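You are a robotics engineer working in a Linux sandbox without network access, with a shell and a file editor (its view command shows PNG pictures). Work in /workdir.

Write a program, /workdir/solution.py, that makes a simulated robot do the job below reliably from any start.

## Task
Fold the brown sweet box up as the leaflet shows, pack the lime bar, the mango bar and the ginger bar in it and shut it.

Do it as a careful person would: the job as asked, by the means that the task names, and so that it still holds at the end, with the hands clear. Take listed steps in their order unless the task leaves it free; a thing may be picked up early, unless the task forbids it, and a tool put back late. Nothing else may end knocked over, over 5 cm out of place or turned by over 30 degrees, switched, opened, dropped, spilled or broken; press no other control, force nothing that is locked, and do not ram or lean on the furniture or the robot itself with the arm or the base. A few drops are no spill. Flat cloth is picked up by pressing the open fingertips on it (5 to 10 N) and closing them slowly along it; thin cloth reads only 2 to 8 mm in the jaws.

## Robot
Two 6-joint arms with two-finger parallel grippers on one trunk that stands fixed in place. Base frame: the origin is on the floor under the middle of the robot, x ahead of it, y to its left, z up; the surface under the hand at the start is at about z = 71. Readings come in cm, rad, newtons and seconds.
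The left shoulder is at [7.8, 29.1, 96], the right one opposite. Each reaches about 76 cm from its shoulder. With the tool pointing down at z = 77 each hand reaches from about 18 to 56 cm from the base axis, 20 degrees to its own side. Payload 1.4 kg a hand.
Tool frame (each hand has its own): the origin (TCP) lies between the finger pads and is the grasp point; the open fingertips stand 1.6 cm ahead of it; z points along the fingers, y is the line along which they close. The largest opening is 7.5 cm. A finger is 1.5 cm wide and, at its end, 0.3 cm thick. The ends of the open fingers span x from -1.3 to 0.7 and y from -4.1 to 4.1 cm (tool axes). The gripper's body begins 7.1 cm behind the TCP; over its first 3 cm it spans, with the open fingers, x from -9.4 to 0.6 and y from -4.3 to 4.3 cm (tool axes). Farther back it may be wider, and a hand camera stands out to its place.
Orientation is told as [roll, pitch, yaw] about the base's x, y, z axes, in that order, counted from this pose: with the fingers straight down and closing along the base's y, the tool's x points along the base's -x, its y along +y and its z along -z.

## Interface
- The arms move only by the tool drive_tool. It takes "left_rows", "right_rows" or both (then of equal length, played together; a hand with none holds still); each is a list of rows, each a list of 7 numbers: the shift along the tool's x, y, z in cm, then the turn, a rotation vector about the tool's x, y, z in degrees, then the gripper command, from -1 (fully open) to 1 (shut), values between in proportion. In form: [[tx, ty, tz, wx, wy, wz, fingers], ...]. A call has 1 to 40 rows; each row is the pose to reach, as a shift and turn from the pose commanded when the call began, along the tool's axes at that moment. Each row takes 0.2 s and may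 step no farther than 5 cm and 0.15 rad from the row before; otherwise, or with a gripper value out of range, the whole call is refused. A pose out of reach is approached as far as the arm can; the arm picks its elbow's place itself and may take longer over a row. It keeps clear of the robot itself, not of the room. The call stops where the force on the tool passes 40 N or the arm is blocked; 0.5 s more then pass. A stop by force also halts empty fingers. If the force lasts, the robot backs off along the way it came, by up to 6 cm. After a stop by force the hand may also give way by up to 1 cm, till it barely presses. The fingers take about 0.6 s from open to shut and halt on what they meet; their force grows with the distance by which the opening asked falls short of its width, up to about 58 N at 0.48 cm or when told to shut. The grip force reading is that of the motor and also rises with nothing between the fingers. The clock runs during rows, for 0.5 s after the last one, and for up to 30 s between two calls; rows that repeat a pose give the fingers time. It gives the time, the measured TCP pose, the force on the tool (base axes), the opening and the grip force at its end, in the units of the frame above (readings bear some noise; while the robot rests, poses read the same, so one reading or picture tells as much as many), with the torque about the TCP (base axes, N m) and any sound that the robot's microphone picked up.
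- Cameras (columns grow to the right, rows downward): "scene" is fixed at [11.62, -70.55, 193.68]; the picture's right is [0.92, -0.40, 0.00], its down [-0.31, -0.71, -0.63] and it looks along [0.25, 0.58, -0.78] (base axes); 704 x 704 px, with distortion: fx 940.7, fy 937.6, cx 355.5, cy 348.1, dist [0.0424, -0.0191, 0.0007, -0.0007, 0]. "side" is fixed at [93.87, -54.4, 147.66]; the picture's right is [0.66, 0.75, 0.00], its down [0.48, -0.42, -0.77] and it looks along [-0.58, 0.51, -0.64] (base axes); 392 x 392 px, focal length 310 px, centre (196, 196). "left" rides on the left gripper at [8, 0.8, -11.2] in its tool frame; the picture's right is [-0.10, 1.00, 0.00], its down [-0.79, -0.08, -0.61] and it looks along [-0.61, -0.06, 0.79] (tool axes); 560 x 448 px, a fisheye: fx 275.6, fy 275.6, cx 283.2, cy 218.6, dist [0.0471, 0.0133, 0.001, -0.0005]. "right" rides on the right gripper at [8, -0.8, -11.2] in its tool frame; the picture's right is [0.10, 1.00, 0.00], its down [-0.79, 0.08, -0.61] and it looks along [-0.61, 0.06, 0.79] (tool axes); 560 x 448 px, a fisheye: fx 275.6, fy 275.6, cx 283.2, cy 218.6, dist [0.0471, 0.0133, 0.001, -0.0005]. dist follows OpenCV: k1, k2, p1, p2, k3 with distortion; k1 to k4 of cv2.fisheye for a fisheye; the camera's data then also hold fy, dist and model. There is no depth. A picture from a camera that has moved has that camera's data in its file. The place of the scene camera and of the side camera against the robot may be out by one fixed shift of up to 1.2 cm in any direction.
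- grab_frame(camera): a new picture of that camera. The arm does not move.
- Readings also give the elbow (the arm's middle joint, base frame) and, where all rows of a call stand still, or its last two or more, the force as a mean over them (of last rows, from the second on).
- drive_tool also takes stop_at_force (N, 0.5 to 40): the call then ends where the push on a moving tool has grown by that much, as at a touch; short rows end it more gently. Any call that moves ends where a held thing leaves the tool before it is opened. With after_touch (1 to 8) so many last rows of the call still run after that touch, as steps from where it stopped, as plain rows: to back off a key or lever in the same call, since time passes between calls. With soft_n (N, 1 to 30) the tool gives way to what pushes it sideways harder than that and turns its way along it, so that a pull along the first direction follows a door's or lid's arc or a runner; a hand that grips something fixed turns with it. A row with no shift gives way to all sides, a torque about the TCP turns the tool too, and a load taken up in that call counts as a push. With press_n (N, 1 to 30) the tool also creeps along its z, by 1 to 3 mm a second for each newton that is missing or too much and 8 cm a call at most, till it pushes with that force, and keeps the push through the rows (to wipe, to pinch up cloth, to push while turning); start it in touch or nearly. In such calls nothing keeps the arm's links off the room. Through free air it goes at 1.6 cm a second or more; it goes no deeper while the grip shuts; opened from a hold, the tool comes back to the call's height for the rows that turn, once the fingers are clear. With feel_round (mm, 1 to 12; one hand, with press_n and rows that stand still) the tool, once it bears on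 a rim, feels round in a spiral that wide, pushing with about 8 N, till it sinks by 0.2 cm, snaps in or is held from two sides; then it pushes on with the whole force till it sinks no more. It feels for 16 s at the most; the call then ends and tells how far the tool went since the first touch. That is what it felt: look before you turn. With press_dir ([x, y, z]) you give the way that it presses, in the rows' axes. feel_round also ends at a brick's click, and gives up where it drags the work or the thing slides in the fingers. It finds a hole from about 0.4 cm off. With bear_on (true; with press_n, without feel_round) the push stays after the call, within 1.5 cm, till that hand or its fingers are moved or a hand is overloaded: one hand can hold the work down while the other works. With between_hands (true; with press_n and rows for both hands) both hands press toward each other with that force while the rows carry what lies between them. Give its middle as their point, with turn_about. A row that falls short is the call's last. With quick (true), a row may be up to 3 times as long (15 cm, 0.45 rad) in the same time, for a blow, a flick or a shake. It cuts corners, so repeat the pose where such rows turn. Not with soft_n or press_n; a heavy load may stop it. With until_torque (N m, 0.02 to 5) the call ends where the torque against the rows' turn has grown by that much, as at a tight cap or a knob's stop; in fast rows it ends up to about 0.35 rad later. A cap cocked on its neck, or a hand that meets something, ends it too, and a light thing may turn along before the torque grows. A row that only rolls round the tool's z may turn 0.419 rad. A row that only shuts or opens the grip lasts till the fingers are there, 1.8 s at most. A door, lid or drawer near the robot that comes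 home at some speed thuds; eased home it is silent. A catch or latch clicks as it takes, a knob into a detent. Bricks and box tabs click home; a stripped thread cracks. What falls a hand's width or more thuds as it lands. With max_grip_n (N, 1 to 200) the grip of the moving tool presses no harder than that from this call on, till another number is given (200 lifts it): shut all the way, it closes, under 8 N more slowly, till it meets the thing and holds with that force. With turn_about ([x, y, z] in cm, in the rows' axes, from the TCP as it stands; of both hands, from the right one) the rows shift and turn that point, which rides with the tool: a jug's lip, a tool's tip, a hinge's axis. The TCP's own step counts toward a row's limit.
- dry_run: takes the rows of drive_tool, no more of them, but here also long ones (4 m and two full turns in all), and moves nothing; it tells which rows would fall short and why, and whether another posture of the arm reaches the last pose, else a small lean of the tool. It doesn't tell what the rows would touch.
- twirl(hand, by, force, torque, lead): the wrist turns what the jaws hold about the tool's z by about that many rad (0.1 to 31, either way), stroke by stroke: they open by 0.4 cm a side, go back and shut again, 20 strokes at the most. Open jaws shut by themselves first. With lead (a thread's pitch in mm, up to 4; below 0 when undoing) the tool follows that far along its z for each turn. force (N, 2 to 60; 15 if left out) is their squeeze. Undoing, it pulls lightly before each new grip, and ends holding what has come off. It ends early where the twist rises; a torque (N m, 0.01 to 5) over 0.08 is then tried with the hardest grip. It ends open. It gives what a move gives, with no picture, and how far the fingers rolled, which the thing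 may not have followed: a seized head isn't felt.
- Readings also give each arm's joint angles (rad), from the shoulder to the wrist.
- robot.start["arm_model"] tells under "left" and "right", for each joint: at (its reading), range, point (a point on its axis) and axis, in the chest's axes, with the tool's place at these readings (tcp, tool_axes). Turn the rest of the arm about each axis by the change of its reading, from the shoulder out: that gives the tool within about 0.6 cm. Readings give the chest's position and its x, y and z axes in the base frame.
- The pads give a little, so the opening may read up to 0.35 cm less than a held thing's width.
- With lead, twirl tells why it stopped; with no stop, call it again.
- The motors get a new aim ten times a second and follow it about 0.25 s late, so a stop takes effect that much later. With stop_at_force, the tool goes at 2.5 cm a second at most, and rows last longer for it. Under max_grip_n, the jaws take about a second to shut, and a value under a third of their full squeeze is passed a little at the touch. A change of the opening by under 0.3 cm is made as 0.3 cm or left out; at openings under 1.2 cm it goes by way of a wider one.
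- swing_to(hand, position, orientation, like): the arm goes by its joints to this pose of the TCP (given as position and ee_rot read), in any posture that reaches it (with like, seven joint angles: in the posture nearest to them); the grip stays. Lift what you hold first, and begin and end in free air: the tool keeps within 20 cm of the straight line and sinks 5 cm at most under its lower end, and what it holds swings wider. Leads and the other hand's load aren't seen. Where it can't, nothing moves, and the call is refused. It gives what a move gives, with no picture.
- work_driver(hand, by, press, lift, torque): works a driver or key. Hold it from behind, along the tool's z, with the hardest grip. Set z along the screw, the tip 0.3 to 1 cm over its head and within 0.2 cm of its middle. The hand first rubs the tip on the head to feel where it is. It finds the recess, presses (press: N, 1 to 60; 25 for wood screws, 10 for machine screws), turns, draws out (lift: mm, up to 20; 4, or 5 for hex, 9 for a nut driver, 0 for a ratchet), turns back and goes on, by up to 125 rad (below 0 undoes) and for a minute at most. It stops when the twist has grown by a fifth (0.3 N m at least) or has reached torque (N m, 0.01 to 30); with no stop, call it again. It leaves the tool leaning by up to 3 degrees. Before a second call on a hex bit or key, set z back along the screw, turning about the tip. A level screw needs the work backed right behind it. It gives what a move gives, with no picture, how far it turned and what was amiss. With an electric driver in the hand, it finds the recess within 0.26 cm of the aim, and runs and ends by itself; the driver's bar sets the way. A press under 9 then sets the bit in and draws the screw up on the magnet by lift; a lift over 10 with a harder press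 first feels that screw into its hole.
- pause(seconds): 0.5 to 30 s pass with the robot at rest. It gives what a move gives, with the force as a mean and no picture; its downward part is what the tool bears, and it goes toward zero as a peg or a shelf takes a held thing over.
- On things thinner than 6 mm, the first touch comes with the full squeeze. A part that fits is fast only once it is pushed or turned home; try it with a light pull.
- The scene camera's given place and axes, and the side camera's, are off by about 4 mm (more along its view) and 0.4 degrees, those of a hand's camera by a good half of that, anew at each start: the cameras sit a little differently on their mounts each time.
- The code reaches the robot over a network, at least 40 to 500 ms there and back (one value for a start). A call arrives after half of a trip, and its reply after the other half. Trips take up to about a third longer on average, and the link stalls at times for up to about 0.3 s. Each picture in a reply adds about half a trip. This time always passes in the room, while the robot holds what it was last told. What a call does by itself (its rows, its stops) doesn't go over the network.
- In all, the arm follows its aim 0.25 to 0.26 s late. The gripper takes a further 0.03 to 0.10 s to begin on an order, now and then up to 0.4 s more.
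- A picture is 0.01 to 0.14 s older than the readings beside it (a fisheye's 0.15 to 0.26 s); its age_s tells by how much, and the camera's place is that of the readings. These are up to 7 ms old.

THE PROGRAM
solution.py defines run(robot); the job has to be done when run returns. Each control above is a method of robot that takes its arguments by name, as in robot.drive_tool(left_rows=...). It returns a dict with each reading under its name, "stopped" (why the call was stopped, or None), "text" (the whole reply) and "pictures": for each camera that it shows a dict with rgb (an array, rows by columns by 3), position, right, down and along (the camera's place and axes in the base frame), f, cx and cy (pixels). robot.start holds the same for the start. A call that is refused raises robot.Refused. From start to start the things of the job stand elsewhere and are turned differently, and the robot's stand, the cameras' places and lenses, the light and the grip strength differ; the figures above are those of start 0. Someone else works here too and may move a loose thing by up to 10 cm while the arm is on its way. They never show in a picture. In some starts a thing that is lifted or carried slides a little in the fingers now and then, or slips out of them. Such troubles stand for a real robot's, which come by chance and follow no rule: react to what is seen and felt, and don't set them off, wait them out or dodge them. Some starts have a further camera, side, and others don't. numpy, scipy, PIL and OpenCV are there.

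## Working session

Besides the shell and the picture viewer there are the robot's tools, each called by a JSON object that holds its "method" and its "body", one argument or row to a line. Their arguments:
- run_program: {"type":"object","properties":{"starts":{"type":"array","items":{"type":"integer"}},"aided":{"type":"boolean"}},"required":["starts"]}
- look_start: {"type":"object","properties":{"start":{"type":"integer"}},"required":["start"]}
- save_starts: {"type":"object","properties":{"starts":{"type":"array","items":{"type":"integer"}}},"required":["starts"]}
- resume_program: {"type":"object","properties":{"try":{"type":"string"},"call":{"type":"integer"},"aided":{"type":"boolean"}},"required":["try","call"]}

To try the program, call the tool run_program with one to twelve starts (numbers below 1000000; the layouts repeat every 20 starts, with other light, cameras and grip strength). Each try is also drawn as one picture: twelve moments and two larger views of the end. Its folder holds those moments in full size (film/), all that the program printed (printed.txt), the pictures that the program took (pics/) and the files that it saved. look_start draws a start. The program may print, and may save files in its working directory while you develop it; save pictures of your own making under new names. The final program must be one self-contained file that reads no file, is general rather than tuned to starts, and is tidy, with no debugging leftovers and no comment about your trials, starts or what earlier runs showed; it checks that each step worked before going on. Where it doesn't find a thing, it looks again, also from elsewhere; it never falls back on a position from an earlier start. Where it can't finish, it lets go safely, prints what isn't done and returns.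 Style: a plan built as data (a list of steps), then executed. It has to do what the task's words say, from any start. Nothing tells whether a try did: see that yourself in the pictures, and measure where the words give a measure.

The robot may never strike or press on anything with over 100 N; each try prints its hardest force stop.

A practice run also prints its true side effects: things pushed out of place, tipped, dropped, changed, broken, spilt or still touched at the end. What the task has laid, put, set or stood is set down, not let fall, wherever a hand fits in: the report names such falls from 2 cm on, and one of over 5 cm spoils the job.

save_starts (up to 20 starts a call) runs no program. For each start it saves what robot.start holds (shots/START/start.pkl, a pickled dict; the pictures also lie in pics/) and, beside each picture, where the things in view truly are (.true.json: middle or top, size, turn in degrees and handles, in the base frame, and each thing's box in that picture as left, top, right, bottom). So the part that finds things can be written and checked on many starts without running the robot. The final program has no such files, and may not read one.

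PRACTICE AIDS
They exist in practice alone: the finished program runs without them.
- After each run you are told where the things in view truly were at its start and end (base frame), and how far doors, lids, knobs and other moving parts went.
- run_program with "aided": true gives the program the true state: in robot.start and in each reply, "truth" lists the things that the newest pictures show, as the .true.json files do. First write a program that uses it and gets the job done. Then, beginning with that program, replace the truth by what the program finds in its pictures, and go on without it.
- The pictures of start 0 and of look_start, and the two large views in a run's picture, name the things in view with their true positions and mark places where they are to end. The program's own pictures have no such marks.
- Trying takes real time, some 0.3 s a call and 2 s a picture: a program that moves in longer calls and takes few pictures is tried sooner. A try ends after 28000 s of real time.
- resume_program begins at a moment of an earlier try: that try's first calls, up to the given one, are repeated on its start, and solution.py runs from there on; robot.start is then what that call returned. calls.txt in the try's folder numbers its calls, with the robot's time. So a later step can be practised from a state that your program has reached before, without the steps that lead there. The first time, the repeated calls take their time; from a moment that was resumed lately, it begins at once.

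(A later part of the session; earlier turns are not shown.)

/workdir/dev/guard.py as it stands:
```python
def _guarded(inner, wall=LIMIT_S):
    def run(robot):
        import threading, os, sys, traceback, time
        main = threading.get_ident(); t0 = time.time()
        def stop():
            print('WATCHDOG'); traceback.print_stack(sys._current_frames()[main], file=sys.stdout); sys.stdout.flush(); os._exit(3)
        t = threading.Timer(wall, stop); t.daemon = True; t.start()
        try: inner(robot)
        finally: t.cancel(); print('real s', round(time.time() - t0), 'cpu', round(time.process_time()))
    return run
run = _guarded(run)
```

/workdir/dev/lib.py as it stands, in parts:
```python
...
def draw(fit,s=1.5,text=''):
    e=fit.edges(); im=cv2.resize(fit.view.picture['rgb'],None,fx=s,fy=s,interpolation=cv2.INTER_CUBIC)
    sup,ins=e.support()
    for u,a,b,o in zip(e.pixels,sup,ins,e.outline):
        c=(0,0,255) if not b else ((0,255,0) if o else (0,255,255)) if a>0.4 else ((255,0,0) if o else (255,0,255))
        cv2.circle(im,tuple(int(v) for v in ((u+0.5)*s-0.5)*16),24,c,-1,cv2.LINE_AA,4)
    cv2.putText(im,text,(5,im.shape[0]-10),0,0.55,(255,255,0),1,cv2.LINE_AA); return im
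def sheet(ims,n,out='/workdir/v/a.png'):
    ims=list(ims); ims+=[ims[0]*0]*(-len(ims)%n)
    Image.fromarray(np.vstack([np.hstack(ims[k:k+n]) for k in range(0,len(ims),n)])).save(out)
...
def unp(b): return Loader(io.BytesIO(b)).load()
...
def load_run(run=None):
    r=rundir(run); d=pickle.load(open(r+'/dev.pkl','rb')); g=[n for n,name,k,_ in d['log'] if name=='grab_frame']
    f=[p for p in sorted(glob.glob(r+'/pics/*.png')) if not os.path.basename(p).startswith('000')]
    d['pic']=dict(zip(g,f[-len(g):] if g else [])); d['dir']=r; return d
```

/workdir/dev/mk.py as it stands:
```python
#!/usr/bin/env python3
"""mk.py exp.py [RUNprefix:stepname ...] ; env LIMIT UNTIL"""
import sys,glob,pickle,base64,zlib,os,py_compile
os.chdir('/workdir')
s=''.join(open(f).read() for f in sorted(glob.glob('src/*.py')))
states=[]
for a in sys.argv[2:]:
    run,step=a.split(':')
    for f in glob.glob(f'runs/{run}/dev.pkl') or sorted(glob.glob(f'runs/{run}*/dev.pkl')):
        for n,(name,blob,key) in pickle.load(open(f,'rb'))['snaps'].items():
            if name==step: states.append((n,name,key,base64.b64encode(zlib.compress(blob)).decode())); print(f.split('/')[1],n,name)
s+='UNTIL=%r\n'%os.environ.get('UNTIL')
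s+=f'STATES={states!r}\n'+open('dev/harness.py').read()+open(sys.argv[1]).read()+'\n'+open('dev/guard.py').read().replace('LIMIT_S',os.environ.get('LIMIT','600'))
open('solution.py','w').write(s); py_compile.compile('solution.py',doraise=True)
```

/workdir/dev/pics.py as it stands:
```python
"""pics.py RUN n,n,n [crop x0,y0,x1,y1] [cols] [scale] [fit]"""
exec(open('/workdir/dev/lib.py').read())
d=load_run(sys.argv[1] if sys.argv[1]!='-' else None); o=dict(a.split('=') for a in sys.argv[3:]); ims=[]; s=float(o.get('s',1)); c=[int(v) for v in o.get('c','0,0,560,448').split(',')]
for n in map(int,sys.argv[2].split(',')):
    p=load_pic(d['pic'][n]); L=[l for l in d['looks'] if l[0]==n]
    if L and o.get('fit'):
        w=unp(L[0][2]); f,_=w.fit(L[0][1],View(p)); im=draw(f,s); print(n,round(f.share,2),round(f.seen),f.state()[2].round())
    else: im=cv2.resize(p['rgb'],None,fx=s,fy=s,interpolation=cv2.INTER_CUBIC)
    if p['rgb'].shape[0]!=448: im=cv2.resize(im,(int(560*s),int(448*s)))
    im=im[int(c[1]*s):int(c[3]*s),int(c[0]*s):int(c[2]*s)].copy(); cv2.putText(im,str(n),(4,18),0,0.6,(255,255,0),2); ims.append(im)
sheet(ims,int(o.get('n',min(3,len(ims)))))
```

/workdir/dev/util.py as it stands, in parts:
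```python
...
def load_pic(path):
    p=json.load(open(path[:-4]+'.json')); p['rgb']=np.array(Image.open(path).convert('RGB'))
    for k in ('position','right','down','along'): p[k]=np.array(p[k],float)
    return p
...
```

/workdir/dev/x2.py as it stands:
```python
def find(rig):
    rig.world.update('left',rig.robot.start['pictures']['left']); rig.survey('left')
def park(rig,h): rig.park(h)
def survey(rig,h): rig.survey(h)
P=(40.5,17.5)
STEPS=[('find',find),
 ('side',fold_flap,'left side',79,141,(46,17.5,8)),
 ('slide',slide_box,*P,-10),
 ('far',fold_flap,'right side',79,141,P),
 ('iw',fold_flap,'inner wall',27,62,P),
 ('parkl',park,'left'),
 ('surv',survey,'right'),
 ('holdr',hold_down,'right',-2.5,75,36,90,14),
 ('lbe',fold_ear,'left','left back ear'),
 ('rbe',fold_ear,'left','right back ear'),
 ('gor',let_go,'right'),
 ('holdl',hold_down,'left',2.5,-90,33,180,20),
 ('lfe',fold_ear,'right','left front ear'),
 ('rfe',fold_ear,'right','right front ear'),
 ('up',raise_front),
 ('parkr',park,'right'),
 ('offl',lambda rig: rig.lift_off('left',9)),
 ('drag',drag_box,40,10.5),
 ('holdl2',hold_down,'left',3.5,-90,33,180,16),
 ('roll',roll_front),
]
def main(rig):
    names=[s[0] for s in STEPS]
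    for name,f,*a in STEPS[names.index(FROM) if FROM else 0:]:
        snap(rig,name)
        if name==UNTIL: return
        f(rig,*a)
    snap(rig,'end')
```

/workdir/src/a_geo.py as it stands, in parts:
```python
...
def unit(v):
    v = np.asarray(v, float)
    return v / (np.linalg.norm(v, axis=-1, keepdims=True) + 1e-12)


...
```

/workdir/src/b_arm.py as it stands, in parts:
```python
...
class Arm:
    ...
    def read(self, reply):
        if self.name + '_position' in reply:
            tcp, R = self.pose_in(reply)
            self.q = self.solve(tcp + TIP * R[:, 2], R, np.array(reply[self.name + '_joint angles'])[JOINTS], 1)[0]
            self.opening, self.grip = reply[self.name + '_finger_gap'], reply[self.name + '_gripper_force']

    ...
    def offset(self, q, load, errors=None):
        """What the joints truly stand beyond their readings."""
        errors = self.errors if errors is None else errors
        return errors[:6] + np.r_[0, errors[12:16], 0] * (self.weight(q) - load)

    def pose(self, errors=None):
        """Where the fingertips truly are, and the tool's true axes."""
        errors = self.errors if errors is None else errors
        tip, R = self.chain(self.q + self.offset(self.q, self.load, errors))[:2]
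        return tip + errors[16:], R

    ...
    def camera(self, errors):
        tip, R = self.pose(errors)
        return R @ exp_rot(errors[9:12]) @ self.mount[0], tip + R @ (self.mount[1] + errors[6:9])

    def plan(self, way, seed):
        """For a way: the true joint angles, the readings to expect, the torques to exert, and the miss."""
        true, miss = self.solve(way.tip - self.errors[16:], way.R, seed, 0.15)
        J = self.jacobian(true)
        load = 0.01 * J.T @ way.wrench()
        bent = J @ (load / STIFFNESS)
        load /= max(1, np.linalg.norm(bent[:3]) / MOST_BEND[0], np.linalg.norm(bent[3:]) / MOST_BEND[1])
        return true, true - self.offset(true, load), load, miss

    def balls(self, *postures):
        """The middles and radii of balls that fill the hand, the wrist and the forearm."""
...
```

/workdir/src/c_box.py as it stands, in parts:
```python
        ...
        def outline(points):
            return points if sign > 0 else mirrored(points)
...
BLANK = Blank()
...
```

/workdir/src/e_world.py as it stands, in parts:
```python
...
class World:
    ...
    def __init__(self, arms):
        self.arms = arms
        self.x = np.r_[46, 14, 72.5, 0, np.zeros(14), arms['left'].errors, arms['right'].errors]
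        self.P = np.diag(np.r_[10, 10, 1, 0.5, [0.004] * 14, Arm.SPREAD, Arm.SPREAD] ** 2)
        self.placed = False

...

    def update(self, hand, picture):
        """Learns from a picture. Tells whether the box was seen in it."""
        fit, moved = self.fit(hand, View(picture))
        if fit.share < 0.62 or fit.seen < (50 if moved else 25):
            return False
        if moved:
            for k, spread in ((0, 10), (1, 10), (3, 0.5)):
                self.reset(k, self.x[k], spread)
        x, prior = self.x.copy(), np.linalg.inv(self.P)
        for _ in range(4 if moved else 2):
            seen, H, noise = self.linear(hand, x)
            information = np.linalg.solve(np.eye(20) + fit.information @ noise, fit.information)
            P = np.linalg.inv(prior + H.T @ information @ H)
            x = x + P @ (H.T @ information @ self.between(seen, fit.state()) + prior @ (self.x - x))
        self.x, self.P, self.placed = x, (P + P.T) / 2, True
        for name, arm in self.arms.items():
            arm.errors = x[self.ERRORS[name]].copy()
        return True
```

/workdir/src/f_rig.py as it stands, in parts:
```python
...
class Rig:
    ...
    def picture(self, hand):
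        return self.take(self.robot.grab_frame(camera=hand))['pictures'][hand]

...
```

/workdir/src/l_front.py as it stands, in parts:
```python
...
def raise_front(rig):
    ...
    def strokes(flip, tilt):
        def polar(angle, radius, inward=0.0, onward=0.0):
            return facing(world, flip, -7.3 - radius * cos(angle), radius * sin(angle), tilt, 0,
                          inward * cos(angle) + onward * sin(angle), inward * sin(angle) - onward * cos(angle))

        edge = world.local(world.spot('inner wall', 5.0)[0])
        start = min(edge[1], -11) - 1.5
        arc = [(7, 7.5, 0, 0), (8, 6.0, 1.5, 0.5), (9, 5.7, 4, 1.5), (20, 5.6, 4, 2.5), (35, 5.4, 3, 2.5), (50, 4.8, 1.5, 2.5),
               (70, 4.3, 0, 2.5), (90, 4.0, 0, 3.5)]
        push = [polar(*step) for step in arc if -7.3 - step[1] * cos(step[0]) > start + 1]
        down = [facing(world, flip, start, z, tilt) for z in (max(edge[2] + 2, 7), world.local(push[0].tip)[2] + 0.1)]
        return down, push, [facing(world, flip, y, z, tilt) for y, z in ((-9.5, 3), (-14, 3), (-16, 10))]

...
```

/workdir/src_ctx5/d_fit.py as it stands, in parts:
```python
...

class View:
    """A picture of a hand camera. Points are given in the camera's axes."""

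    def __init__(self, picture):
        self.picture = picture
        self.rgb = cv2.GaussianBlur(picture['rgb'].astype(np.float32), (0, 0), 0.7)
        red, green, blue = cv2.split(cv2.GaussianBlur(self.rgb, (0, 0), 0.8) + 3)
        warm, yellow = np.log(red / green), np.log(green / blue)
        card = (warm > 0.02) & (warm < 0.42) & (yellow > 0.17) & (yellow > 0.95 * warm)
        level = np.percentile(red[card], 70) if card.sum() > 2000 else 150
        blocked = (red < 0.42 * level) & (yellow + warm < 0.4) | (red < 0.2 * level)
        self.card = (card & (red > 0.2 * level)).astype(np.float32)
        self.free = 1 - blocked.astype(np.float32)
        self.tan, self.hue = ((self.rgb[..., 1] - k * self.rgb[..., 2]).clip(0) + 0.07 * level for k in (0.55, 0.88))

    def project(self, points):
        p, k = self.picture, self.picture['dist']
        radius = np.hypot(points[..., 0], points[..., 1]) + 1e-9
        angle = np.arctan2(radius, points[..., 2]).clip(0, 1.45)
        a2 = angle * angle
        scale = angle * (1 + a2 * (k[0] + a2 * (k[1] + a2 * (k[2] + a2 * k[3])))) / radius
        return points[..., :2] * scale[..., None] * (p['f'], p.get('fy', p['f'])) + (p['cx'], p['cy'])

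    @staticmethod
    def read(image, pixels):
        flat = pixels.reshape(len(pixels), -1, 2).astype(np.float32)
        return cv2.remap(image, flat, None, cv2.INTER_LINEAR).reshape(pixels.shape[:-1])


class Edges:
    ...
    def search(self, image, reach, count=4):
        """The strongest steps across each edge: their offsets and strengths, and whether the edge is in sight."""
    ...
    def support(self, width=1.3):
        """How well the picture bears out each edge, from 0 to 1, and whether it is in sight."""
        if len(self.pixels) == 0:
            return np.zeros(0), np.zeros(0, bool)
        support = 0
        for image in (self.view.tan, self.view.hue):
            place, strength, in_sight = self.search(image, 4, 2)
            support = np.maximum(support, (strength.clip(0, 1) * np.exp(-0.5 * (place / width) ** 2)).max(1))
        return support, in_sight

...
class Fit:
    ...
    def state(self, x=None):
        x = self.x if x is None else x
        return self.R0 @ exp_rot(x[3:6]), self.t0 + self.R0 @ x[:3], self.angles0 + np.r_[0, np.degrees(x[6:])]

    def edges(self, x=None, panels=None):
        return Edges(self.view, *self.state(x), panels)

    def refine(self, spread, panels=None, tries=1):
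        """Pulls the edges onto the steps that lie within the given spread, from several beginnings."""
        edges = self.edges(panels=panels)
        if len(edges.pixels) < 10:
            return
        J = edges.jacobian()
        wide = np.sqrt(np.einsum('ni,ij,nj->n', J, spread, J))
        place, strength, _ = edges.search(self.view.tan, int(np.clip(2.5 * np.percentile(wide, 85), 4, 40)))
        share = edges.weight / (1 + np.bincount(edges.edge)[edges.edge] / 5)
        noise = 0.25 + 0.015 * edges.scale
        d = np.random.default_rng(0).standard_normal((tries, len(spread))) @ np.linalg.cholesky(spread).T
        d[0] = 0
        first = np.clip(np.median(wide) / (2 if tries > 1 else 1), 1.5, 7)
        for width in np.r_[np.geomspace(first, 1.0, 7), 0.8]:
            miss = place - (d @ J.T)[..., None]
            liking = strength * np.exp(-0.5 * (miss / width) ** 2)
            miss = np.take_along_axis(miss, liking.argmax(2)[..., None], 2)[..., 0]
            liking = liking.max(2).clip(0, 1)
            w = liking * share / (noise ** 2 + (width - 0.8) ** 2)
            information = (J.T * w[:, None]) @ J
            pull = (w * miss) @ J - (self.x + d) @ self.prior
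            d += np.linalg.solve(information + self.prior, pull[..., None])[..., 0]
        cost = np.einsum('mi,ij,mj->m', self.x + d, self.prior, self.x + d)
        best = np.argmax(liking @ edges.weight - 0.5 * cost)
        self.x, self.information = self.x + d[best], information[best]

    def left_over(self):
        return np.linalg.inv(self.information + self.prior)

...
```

View /workdir/v/a.png

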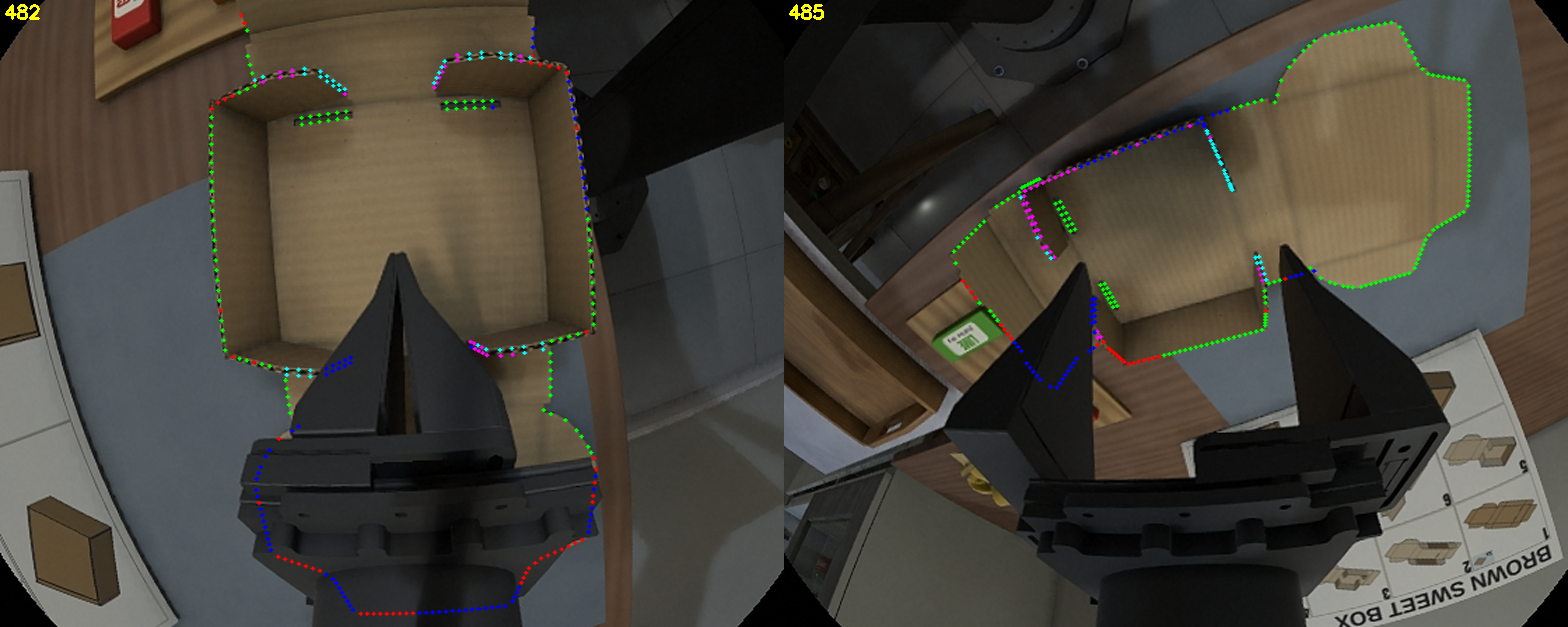

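```bash
cd /workdir && python3 - <<'E'
import re
s=open('src/b_arm.py').read()
s=s.replace('''    def plan(self, way, seed):''','''    def parts(self):
        """Points round each finger, the gripper's body, the wrist and the forearm, as they truly stand."""
        tip, R = self.pose()
        half = self.opening / 2
        parts = [[(x, sign * y, -h) for h in np.linspace(0, 8.7, 4) for x in (0.6, -0.8 - h) for y in (half, half + 0.3 + 0.23 * h)]
                 for sign in (-1, 1)]
        parts.append([(x, y, z) for x in (-9.4, -4, 0.8) for y in np.linspace(-5, 5, 5) for z in (-8.7, -12, -15, -19)])
        corners = unit([(x, y, z) for x in (-1, 0, 1) for y in (-1, 0, 1) for z in (-1, 0, 1)])
        wrist = [ball[:3] + ball[3] * corners for ball in self.balls(self.q + self.offset(self.q, self.load))[7:]]
        return [np.array(part) @ R.T + tip for part in parts] + wrist

    def plan(self, way, seed):''')
open('src/b_arm.py','w').write(s)
s=open('src/d_fit.py').read()
s=s.replace("def __init__(self, picture):\n        self.picture = picture","def __init__(self, picture, covers=()):\n        self.picture = picture")
s=s.replace('''        self.free = 1 - blocked.astype(np.float32)
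''','''        self.free = 1 - blocked.astype(np.float32)
        for points in covers:
            ahead = points[unit(points)[:, 2] > 0.15]
            if len(ahead) > 2:
                cv2.fillConvexPoly(self.free, cv2.convexHull(self.project(ahead).astype(np.int32)), 0)
''')
open('src/d_fit.py','w').write(s)
s=open('src/e_world.py').read()
s=s.replace('''    def update(self, hand, picture):
        """Learns from a picture. Tells whether the box was seen in it."""
        fit, moved = self.fit(hand, View(picture))''','''    def view(self, hand, picture):
        R, t = self.arms[hand].camera(self.x[self.ERRORS[hand]])
        return View(picture, [(part - t) @ R for arm in self.arms.values() for part in arm.parts()])

    def update(self, hand, picture):
        """Learns from a picture. Tells whether the box was seen in it."""
        fit, moved = self.fit(hand, self.view(hand, picture))''')
open('src/e_world.py','w').write(s)
s=open('dev/pics.py').read()
s=s.replace("f,_=w.fit(L[0][1],View(p)); im=draw(f,s)","v=w.view(L[0][1],p); f,_=w.fit(L[0][1],v); im=draw(f,s); im[cv2.resize(v.free,im.shape[1::-1])<0.5,2]=110")
open('dev/pics.py','w').write(s)
E
python3 dev/pics.py 045 482,485,418,440 fit=1 s=1.1 n=2; cat dev/t9.py
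```

```text
482 0.73 107 [ 0. 80. 87. 84. 70. 90. 81. 41.  0. 30. -0.  0. -0.  1. -1.]
485 0.83 176 [ 0. 81. 87. 84. 70. 90. 81. 41.  1. 30. -0.  1. -1.  1. -0.]
418 0.87 107 [ 0. 80. 82. 84. 73. 87. 82. -0. -0. 30. -0.  0. -0.  1. -0.]
440 0.77 59 [ 0. 80. 84. 85. 73. 88. 83. 40.  1. 34. -0.  0. -0.  1. -0.]
exec(open('/workdir/dev/lib.py').read())
d=load_run(sys.argv[1]); ref=int(sys.argv[2]); L={l[0]:l for l in d['looks']}
wr=unp(L[ref][2])
ims=[]
for n in map(int,sys.argv[3].split(',')):
    w=unp(L[n][2]); h=L[n][1]; x0=w.x.copy(); w.x[:4]=wr.x[:4]; w.x[18:]=wr.x[18:]
    seen,H,noise=w.linear(h,w.x); p=load_pic(d['pic'][n])
    f=Fit(View(p),*seen,H@w.P@H.T+4*noise).solve(); print(n,'ref-state fit',round(f.share,2),round(f.seen),f.x[:3],np.degrees(f.x[3:6]),'q',np.degrees(w.arms[h].q).round(1),'dq',np.degrees(w.arms[h].q-w.arms[h].aim).round(1), 'age',p.get('age_s')); ims.append(draw(f,0.9,str(n)))
sheet(ims,3)
```

View /workdir/v/a.png

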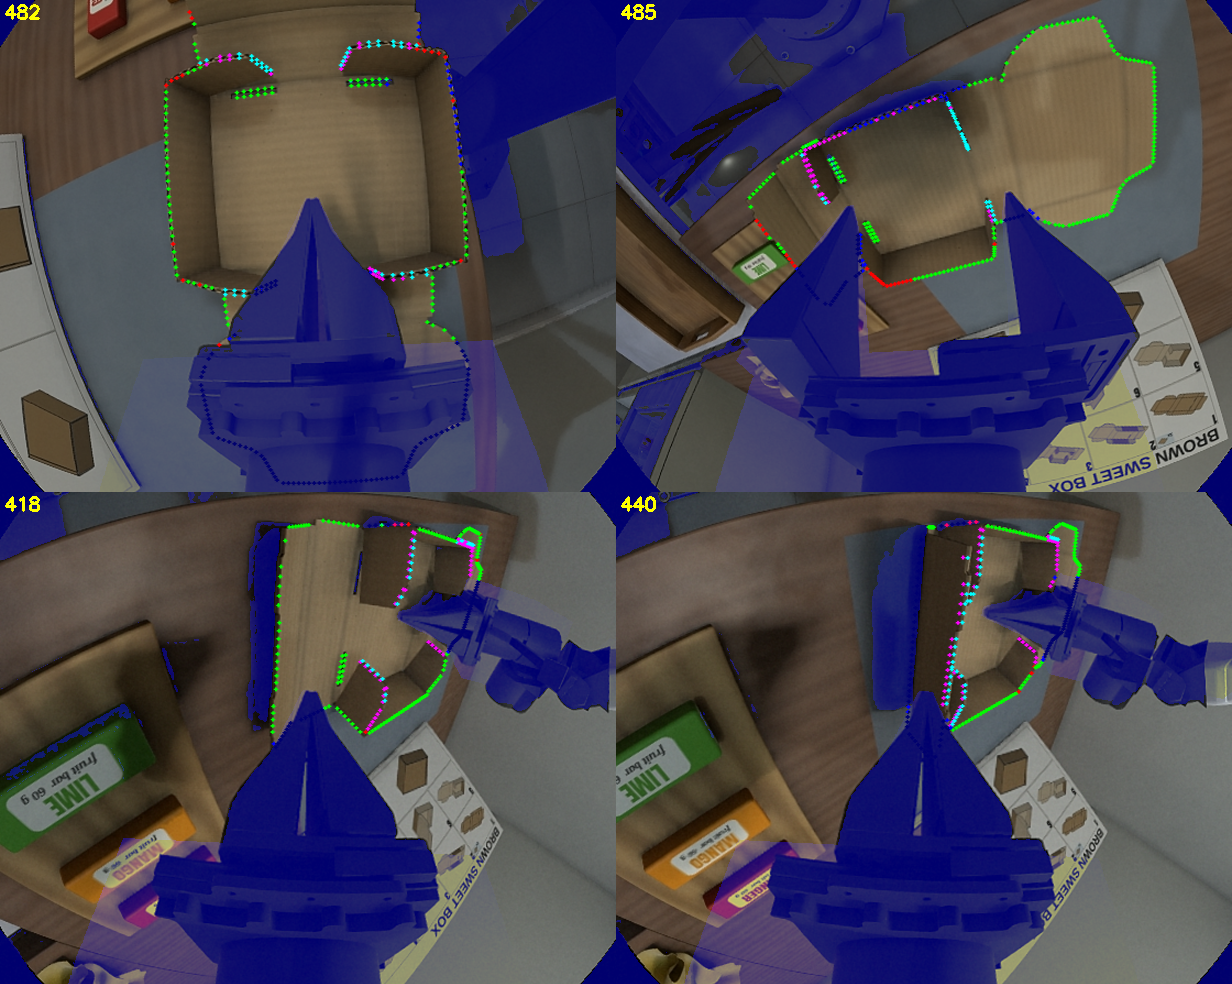

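```bash
cd /workdir && python3 - <<'E'
s=open('src/l_front.py').read()
s=s.replace('''        arc = [(7, 7.5, 0, 0), (8, 6.0, 1.5, 0.5), (9, 5.7, 4, 1.5), (20, 5.6, 4, 2.5), (35, 5.4, 3, 2.5), (50, 4.8, 1.5, 2.5),
               (70, 4.3, 0, 2.5), (90, 4.0, 0, 3.5)]''','''        arc = [(7, 7.5, 0, 0), (8, 6.0, 1.5, 0.5), (9, 5.7, 4, 1.5), (20, 5.6, 4.5, 3.5), (35, 5.4, 3.5, 4), (50, 4.8, 2, 4),
               (70, 4.2, 1, 4), (90, 3.6, 0.5, 4.5)]''')
open('src/l_front.py','w').write(s)
E
LIMIT=900 dev/mk.py dev/x2.py 045:holdl2
```

```text
045_start1 479 holdl2
```

{"method": "resume_program", "body": {
  "try": "045_start1",
  "call": 479,
  "aided": true
}}

```text
start 1: the program ran to its end; ended at 897 s after 37 calls; force stops 0; side effects: sweets is still touched; picture: runs/046_start1/film.png
truly, at the start (base frame, cm): brown sweet box middle [48.5, 18.4, 73.1], turned -6.0 degrees; lime bar middle [40.9, -11.4, 74.7], turned -91.0 degrees; brown sweet box inside top [48.5, 18.5, 73.3], turned -6.0 degrees; mango bar middle [48.9, -11.4, 74.7], turned -91.0 degrees; ginger bar middle [56.9, -11.5, 74.7], turned -91.0 degrees; brown sweet box left side middle [38.0, 19.6, 73.1], turned to -0.0 degrees (shut 90.0, open 0.0); brown sweet box left front ear middle [36.9, 9.9, 73.1], turned to -0.0 degrees (shut 90.0, open 0.0); brown sweet box left back ear middle [39.1, 29.0, 73.1], turned to 0.0 degrees (shut 90.0, open 0.0); sweets board middle [48.9, -11.4, 73.4], turned -91.0 degrees; brown sweet box front wall middle [47.4, 8.9, 73.1], turned to -0.0 degrees (shut 90.0, open 0.0); brown sweet box wall top middle [47.1, 6.2, 73.1], turned to -0.0 degrees (shut 90.0, open 0.0); brown sweet box back wall middle [49.5, 27.8, 73.1],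 turned to -0.0 degrees (shut 90.0, open 0.0); brown sweet box inner wall middle [46.8, 3.6, 73.1], turned to 0.0 degrees (shut 90.0, open 0.0); brown sweet box left lid wing middle [41.2, 38.2, 73.1], turned to 0.0 degrees (shut 90.0, open 0.0); brown sweet box right side middle [58.9, 17.2, 73.1], turned to -0.0 degrees (shut 90.0, open 0.0); brown sweet box lid middle [50.6, 36.8, 73.1], turned to 0.0 degrees (shut 90.0, open 0.0)
truly, at the end (base frame, cm): brown sweet box middle [42.1, 11.7, 73.1], turned -10.0 degrees; lime bar middle [40.9, -11.4, 74.7], turned -91.0 degrees; brown sweet box inside top [42.2, 11.8, 73.3], turned -10.0 degrees; mango bar middle [48.9, -11.4, 74.7], turned -91.0 degrees; ginger bar middle [56.9, -11.5, 74.7], turned -91.0 degrees; brown sweet box back wall middle [43.8, 21.0, 73.1], turned to 0.0 degrees (shut 90.0, open 0.0); brown sweet box left back ear middle [37.6, 19.7, 75.9], turned to 83.8 degrees (shut 90.0, open 0.0); brown sweet box right back ear middle [49.8, 17.7, 76.2], turned to 80.6 degrees (shut 90.0, open 0.0); brown sweet box left side middle [33.8, 13.2, 75.5], turned to 81.0 degrees (shut 90.0, open 0.0); brown sweet box right side middle [50.9, 10.1, 75.4], turned to 71.1 degrees (shut 90.0, open 0.0); brown sweet box left front ear middle [35.4, 5.8, 75.9], turned to 86.9 degrees (shut 90.0, open 0.0); brown sweet box right front ear middle [47.0, 3.8, 76.3], turned to 89.7 degrees (shut 90.0, open 0.0); brown sweet box front wall middle [40.5, 2.8, 74.7], turned to 39.8 degrees (shut 90.0, open 0.0); brown sweet box inner wall middle [40.0, -0.2, 78.8], turned to 30.5 degrees (shut 90.0, open 0.0); brown sweet box lid middle [45.4, 29.9, 73.1], turned to -0.0 degrees (shut 90.0, open 0.0); brown sweet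 box wall top middle [40.2, 0.8, 76.4], turned to 1.2 degrees (shut 90.0, open 0.0)
truly, parts that move: brown sweet box left side turns from 90 (shut) to 0 (open) degrees: -0 at the start, -0 to 81.1 on the way, 81 at the end; brown sweet box left front ear turns from 90 (shut) to 0 (open) degrees: -0 at the start, -0 to 87.4 on the way, 86.9 at the end; brown sweet box left back ear turns from 90 (shut) to 0 (open) degrees: 0 at the start, 0 to 84.1 on the way, 83.8 at the end; brown sweet box front wall turns from 90 (shut) to 0 (open) degrees: -0 at the start, -0 to 77 on the way, 39.8 at the end; brown sweet box wall top turns from 90 (shut) to 0 (open) degrees: -0 at the start, -0.1 to 8 on the way, 1.2 at the end; brown sweet box back wall turns from 90 (shut) to 0 (open) degrees: -0 at the start, -0 to -0 on the way, 0 at the end; brown sweet box inner wall turns from 90 (shut) to 0 (open) degrees: 0 at the start, 0 to 44.9 on the way, 30.5 at the end; brown sweet box left lid wing turns from 90 (shut) to 0 (open) degrees: 0 at the start, 0 to 0.2 on the way, 0.2 at the end
real s 114 cpu 8
```

```bash
cd /workdir && cat runs/046*/out.txt | cut -c1-190
```

```text
resumed holdl2 479 mismatch 0.04
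== holdl2 @480 t=824.1
  #483 l 0.73/110 box 40.5 11.4 -10 err(-1.6 -0.3 -0.1 -0 t0) ls 79/81 lfe 87/87 lbe 84/84 rs 70/71 rfe 90/90 rbe 81/81 fw 41/40 iw 30/30
    hold l tip [-0.1   3.01  0.2 ] z [-0.01 -0.54 -0.84] dq [-0.2  0.4  0.1  0.3  0.5 -0. ] gap 0.0
== roll @486 t=836.6
  #489 r NOT SEEN 0.54/89 box 40.5 11.4 -10 err(-1.6 -0.3 0.0 -0 t0)
  #492 r 0.65/72 box 40.5 11.4 -10 err(-1.6 -0.3 -0.0 0 t0)
  #495 r NOT SEEN 0.55/88 box 40.5 11.4 -10 err(-1.6 -0.3 -0.0 0 t0)
  #498 r 0.66/70 box 40.5 11.4 -10 err(-1.6 -0.3 -0.0 0 t0)
  #501 r NOT SEEN 0.56/89 box 40.5 11.4 -10 err(-1.6 -0.3 -0.0 0 t0)
  #504 r 0.66/66 box 40.6 11.4 -10 err(-1.5 -0.3 -0.0 0 t0)
  #507 r NOT SEEN 0.54/90 box 40.6 11.4 -10 err(-1.5 -0.3 -0.0 0 t0)
  #510 r 0.62/68 box 40.6 11.4 -10 err(-1.5 -0.3 -0.0 0 t0)
  #513 r NOT SEEN 0.55/89 box 40.6 11.4 -10 err(-1.5 -0.3 -0.0 0 t0)
  #516 r 0.64/66 box 40.6 11.4 -10 err(-1.5 -0.3 -0.0 0 t0)
Traceback (most recent call last):
  File "solution.py", line 1487, in main
    f(rig,*a)
    ~^^^^^^^^
  File "solution.py", line 1352, in roll_front
    down, roll = rig.approach('right', lambda: plan_front(rig, strokes, 'the inner wall'))
                 ~~~~~~~~~~~~^^^^^^^^^^^^^^^^^^^^^^^^^^^^^^^^^^^^^^^^^^^^^^^^^^^^^^^^^^^^^
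  File "solution.py", line 929, in approach
    raise Failed('the box does not stay where it is seen')
<run_path>.Failed: the box does not stay where it is seen
```

```bash
cd /workdir && python3 dev/pics.py 046 489,492 fit=1 s=1.4 && cp v/a.png v/b.png && python3 dev/pics.py 046 489,492 s=1.4 && python3 -c "
from PIL import Image
import numpy as np
Image.fromarray(np.vstack([np.array(Image.open('v/b.png'))[:480],np.array(Image.open('v/a.png'))[:480]])).save('v/a.png')"
```

```text
489 0.54 89 [ 0. 80. 86. 84. 71. 90. 81. 40.  0. 30.  0.  0. -0.  1. -0.]
492 0.65 72 [ 0. 79. 86. 83. 72. 89. 80. 41.  0. 30. -1.  0. -0.  1. -1.]
```

View /workdir/v/a.png

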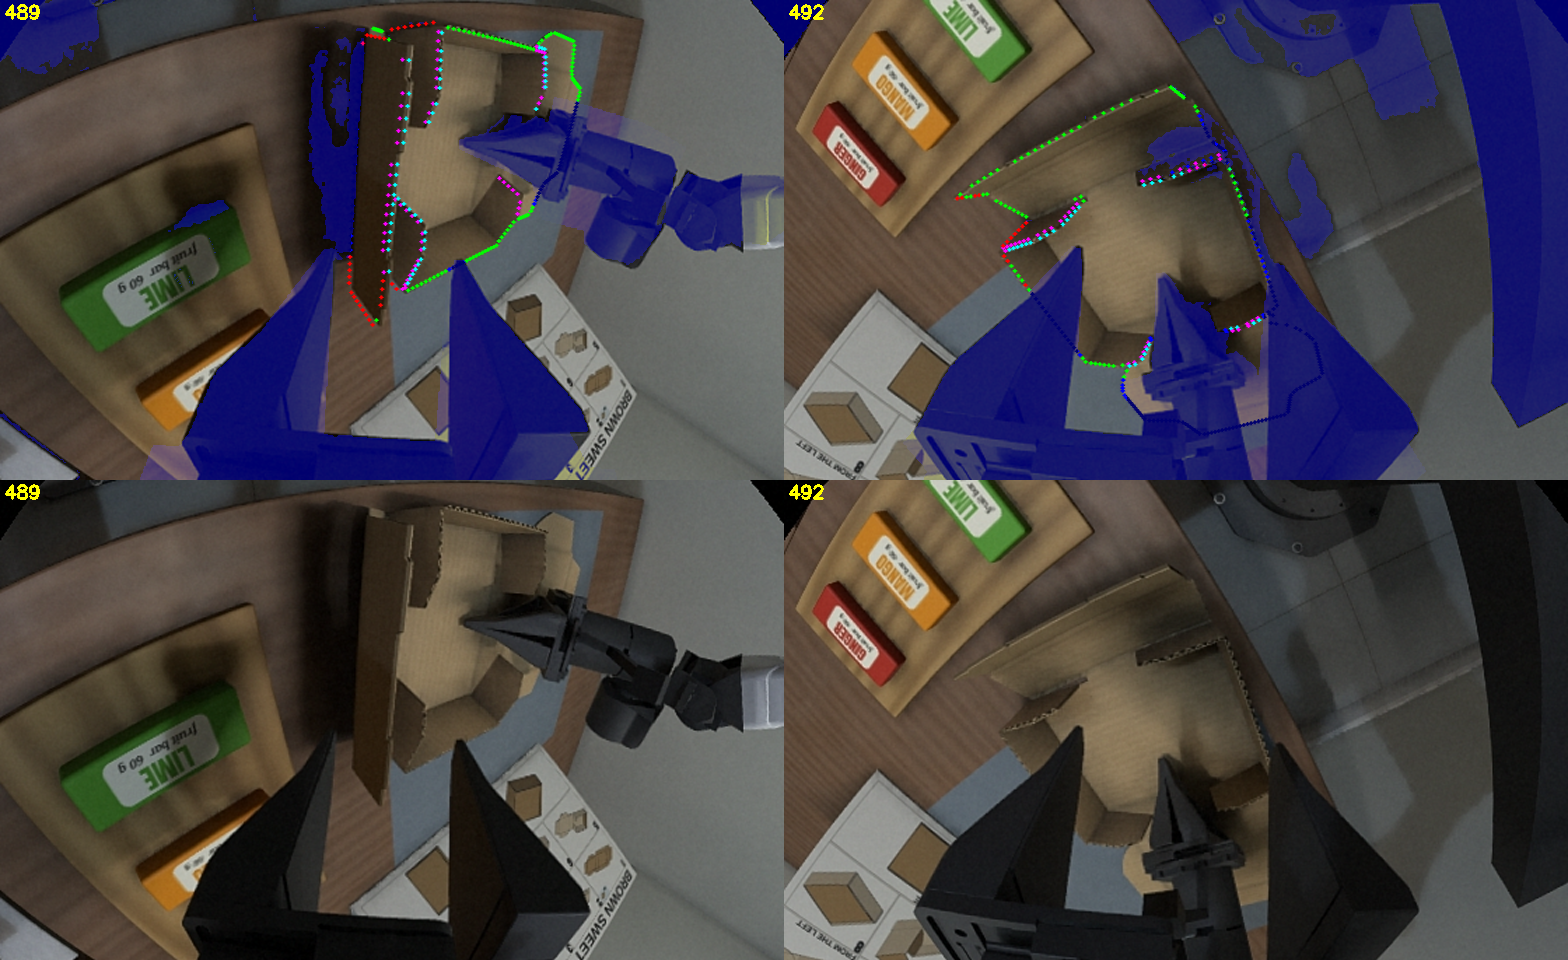

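```bash
cd /workdir && cat > dev/t13.py <<'E'
exec(open('/workdir/dev/lib.py').read())
ims=[]
for run,n in (('046',489),('046',492),('046',483),('041_start16',None)):
    d=load_run(run); n=n or [l[0] for l in d['looks']][-1]
    p=load_pic(d['pic'][n]); v=View(p)
    r,g,b=cv2.split(cv2.GaussianBlur(v.rgb,(0,0),0.8)+3); c=np.log(g/b)-np.log(r/g)
    ims+=[p['rgb'],np.dstack([(v.card*255).astype(np.uint8)]*3),np.dstack([np.clip(128+500*c,0,255).astype(np.uint8)]*3)]
sheet([cv2.resize(i,None,fx=0.7,fy=0.7,interpolation=cv2.INTER_AREA) for i in ims],3)
E
python3 dev/t13.py
```

```text
(no output)
```

View /workdir/v/a.png

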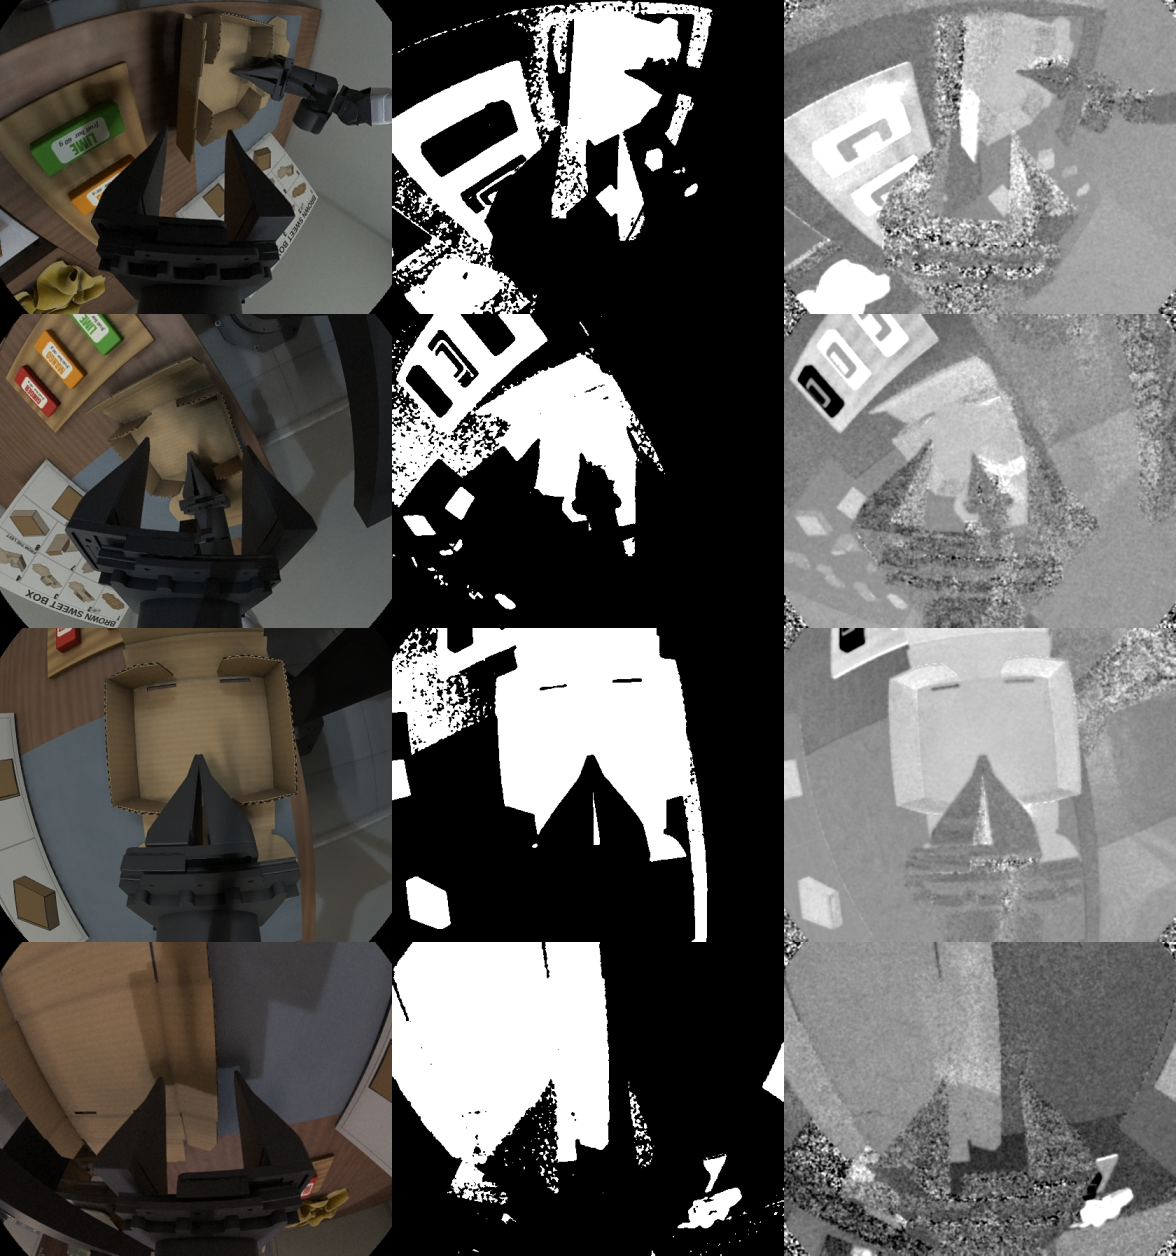

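```bash
cd /workdir && cp src/d_fit.py /tmp/d_old.py && python3 - <<'E'
s=open('src/d_fit.py').read()
s=s.replace('''for k in (0.55, 0.88))
''','''for k in (0.55, 0.88))
        self.chroma = ((green + 3) ** 2 / (red + 3) / (blue + 3)) ** 1.2
''')
s=s.replace("for image in (self.view.tan, self.view.hue):","for image in (self.view.tan, self.view.hue, self.view.chroma):")
s=s.replace('''        place, strength, _ = edges.search(self.view.tan, int(np.clip(2.5 * np.percentile(wide, 85), 4, 40)))
''','''        reach = int(np.clip(2.5 * np.percentile(wide, 85), 4, 40))
        by_light, by_colour = edges.search(self.view.tan, reach), edges.search(self.view.chroma, reach, 2)
        place = np.hstack([by_light[0], by_colour[0]])
        strength = np.hstack([by_light[1], CW * by_colour[1] * edges.outline[:, None]])
''')
s=s.replace("class View:","CW = 0.5  # DEV\nclass View:")
open('src/d_fit.py','w').write(s)
E
cat > dev/bench.py <<'E'
exec(open('/workdir/dev/lib.py').read())
for a in sys.argv[1:]:
    if '=' in a: exec(a)
runs=[a for a in sys.argv[1:] if '=' not in a]; E=[]; S=[]; t0=time.time()
for run in runs:
    d=load_run(run)
    for n,h,blob,T in d['looks']:
        if n not in d['pic'] or not T: continue
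        w=unp(blob); p=load_pic(d['pic'][n]); f,moved=w.fit(h,w.view(h,p)); ang=f.state()[2]; T={t['name'].replace('brown sweet box','').strip():t for t in T}
        e=[ang[i]-T[k]['now'] for i,k in enumerate(BLANK.names) if k in T and 'now' in T[k] and T[k]['now']>5 and f.left_over()[5+i,5+i]<np.radians(3)**2]
        E+=e; S.append(f.share)
        if f.share<0.66 or moved or np.abs(e).max(initial=0)>7: print(run,n,h,round(f.share,2),round(f.seen),'WIDE'*moved,np.round(e))
E=np.array(E); print('n',len(S),'share',np.percentile(S,[0,10,50]),'err mean %.2f sd %.2f'%(E.mean(),E.std()),'t',round(time.time()-t0))
E
(python3 dev/bench.py CW=0 041_start1 041_start16 042 043 045 046 > /tmp/b0 &  python3 dev/bench.py CW=0.6 041_start1 041_start16 042 043 045 046 > /tmp/b1; wait); cat /tmp/b0; echo; cat /tmp/b1
```

```text
041_start1 133 left 0.93 89 WIDE [0.]
041_start16 132 left 0.89 123 WIDE [-1.]
042 307 right 0.85 50 WIDE [-1. -2. -2.]
042 323 left 0.9 164 WIDE [-0.  1. -3. -1.]
042 326 left 0.87 104 WIDE [ 1.  1. -1. -2.]
042 328 left 0.88 52 WIDE [-1.  3. -1. -1.]
042 346 left 0.82 107  [ 1.  1. 10.  3. -1.]
043 330 right 0.7 60 WIDE [-2. -1. -3.]
043 436 right 0.57 89  [ 3. -6. -0.  0. -3.  2.  4.]
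045 459 left 0.64 100  [-1. -0.  1. -1.  1. -0.  1.  2.]
045 469 left 0.63 109  [-1.  0.  2. -0.  0. -0.  1.  1.]
045 478 left 0.63 114  [-2.  0.  0. -1.  0. -0.  1.  1.]
046 489 right 0.55 89  [-1. -1.  0. -0.  0.  0.  0. -1.]
046 492 right 0.66 72  [-2. -0. -1.  1. -1. -0.  1. -1.]
046 495 right 0.61 88 WIDE [-1. -1.  1. -0. -2.  0.  1. -2.]
046 501 right 0.58 89  [-1. -1.  0.  0. -1.  0.  0. -1.]
046 507 right 0.56 90  [-2. -1.  0.  0. -1.  0.  1. -1.]
046 510 right 0.63 68  [-2. -0. -1.  1. -1. -1.  1. -1.]
046 513 right 0.57 89  [-1. -1.  0.  0. -1.  0.  1. -2.]
046 516 right 0.65 66  [-3. -1. -1.  1. -1. -0.  1. -1.]
n 130 share [0.55 0.67 0.88] err mean -0.50 sd 1.44 t 57

041_start1 133 left 0.93 89 WIDE [0.]
041_start16 132 left 0.89 123 WIDE [-1.]
042 307 right 0.85 49 WIDE [-1. -2. -2.]
042 323 left 0.88 166 WIDE [-0.  1. -1. -1.]
042 326 left 0.87 105 WIDE [ 1.  1. -0. -2.]
042 328 left 0.88 52 WIDE [-1.  3. -1. -1.]
042 346 left 0.82 107  [ 1.  1. 10.  3. -1.]
043 330 right 0.77 57 WIDE [-2. -1. -2.]
045 459 left 0.64 100  [-1. -0.  1. -1.  1. -0.  1.  2.]
045 469 left 0.62 109  [-1.  0.  2. -0.  0. -0.  1.  1.]
045 478 left 0.63 114  [-2.  0.  0. -1.  0. -0.  1.  0.]
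046 489 right 0.69 86 WIDE [-1. -1.  1.  0. -1.  0.  2. -0.]
046 492 right 0.65 71  [-2. -1. -0.  1. -1. -0.  1. -1.]
046 495 right 0.65 89 WIDE [-2. -2.  0. -1. -4.  0.  0. -2.]
046 501 right 0.64 89 WIDE [-1. -2.  0. -0. -4.  0.  0. -1.]
046 510 right 0.63 68  [-2. -0. -1.  1. -1. -1.  1. -1.]
046 513 right 0.63 89 WIDE [-1. -2.  1. -1. -3.  0.  1. -2.]
046 516 right 0.64 66  [-3. -1. -1.  1. -1. -0.  1. -1.]
n 130 share [0.62 0.7  0.88] err mean -0.51 sd 1.44 t 68
```

```bash
cd /workdir && python3 dev/pics.py 045 459 fit=1 s=2 c=100,0,500,330 && cp v/a.png v/b.png && python3 dev/pics.py 046 489 fit=1 s=2 c=150,0,500,330 && python3 -c "
from PIL import Image
import numpy as np
Image.fromarray(np.hstack([np.array(Image.open('v/b.png')),np.array(Image.open('v/a.png'))])).save('v/a.png')"
```

```text
459 0.64 100 [ 0. 80. 87. 85. 71. 90. 80. 41.  0. 32. -1.  1. -0.  1. -1.]
489 0.69 86 [ 0. 80. 85. 85. 71. 88. 81. 42.  1. 30.  0. -0. -0.  1. -1.]
```

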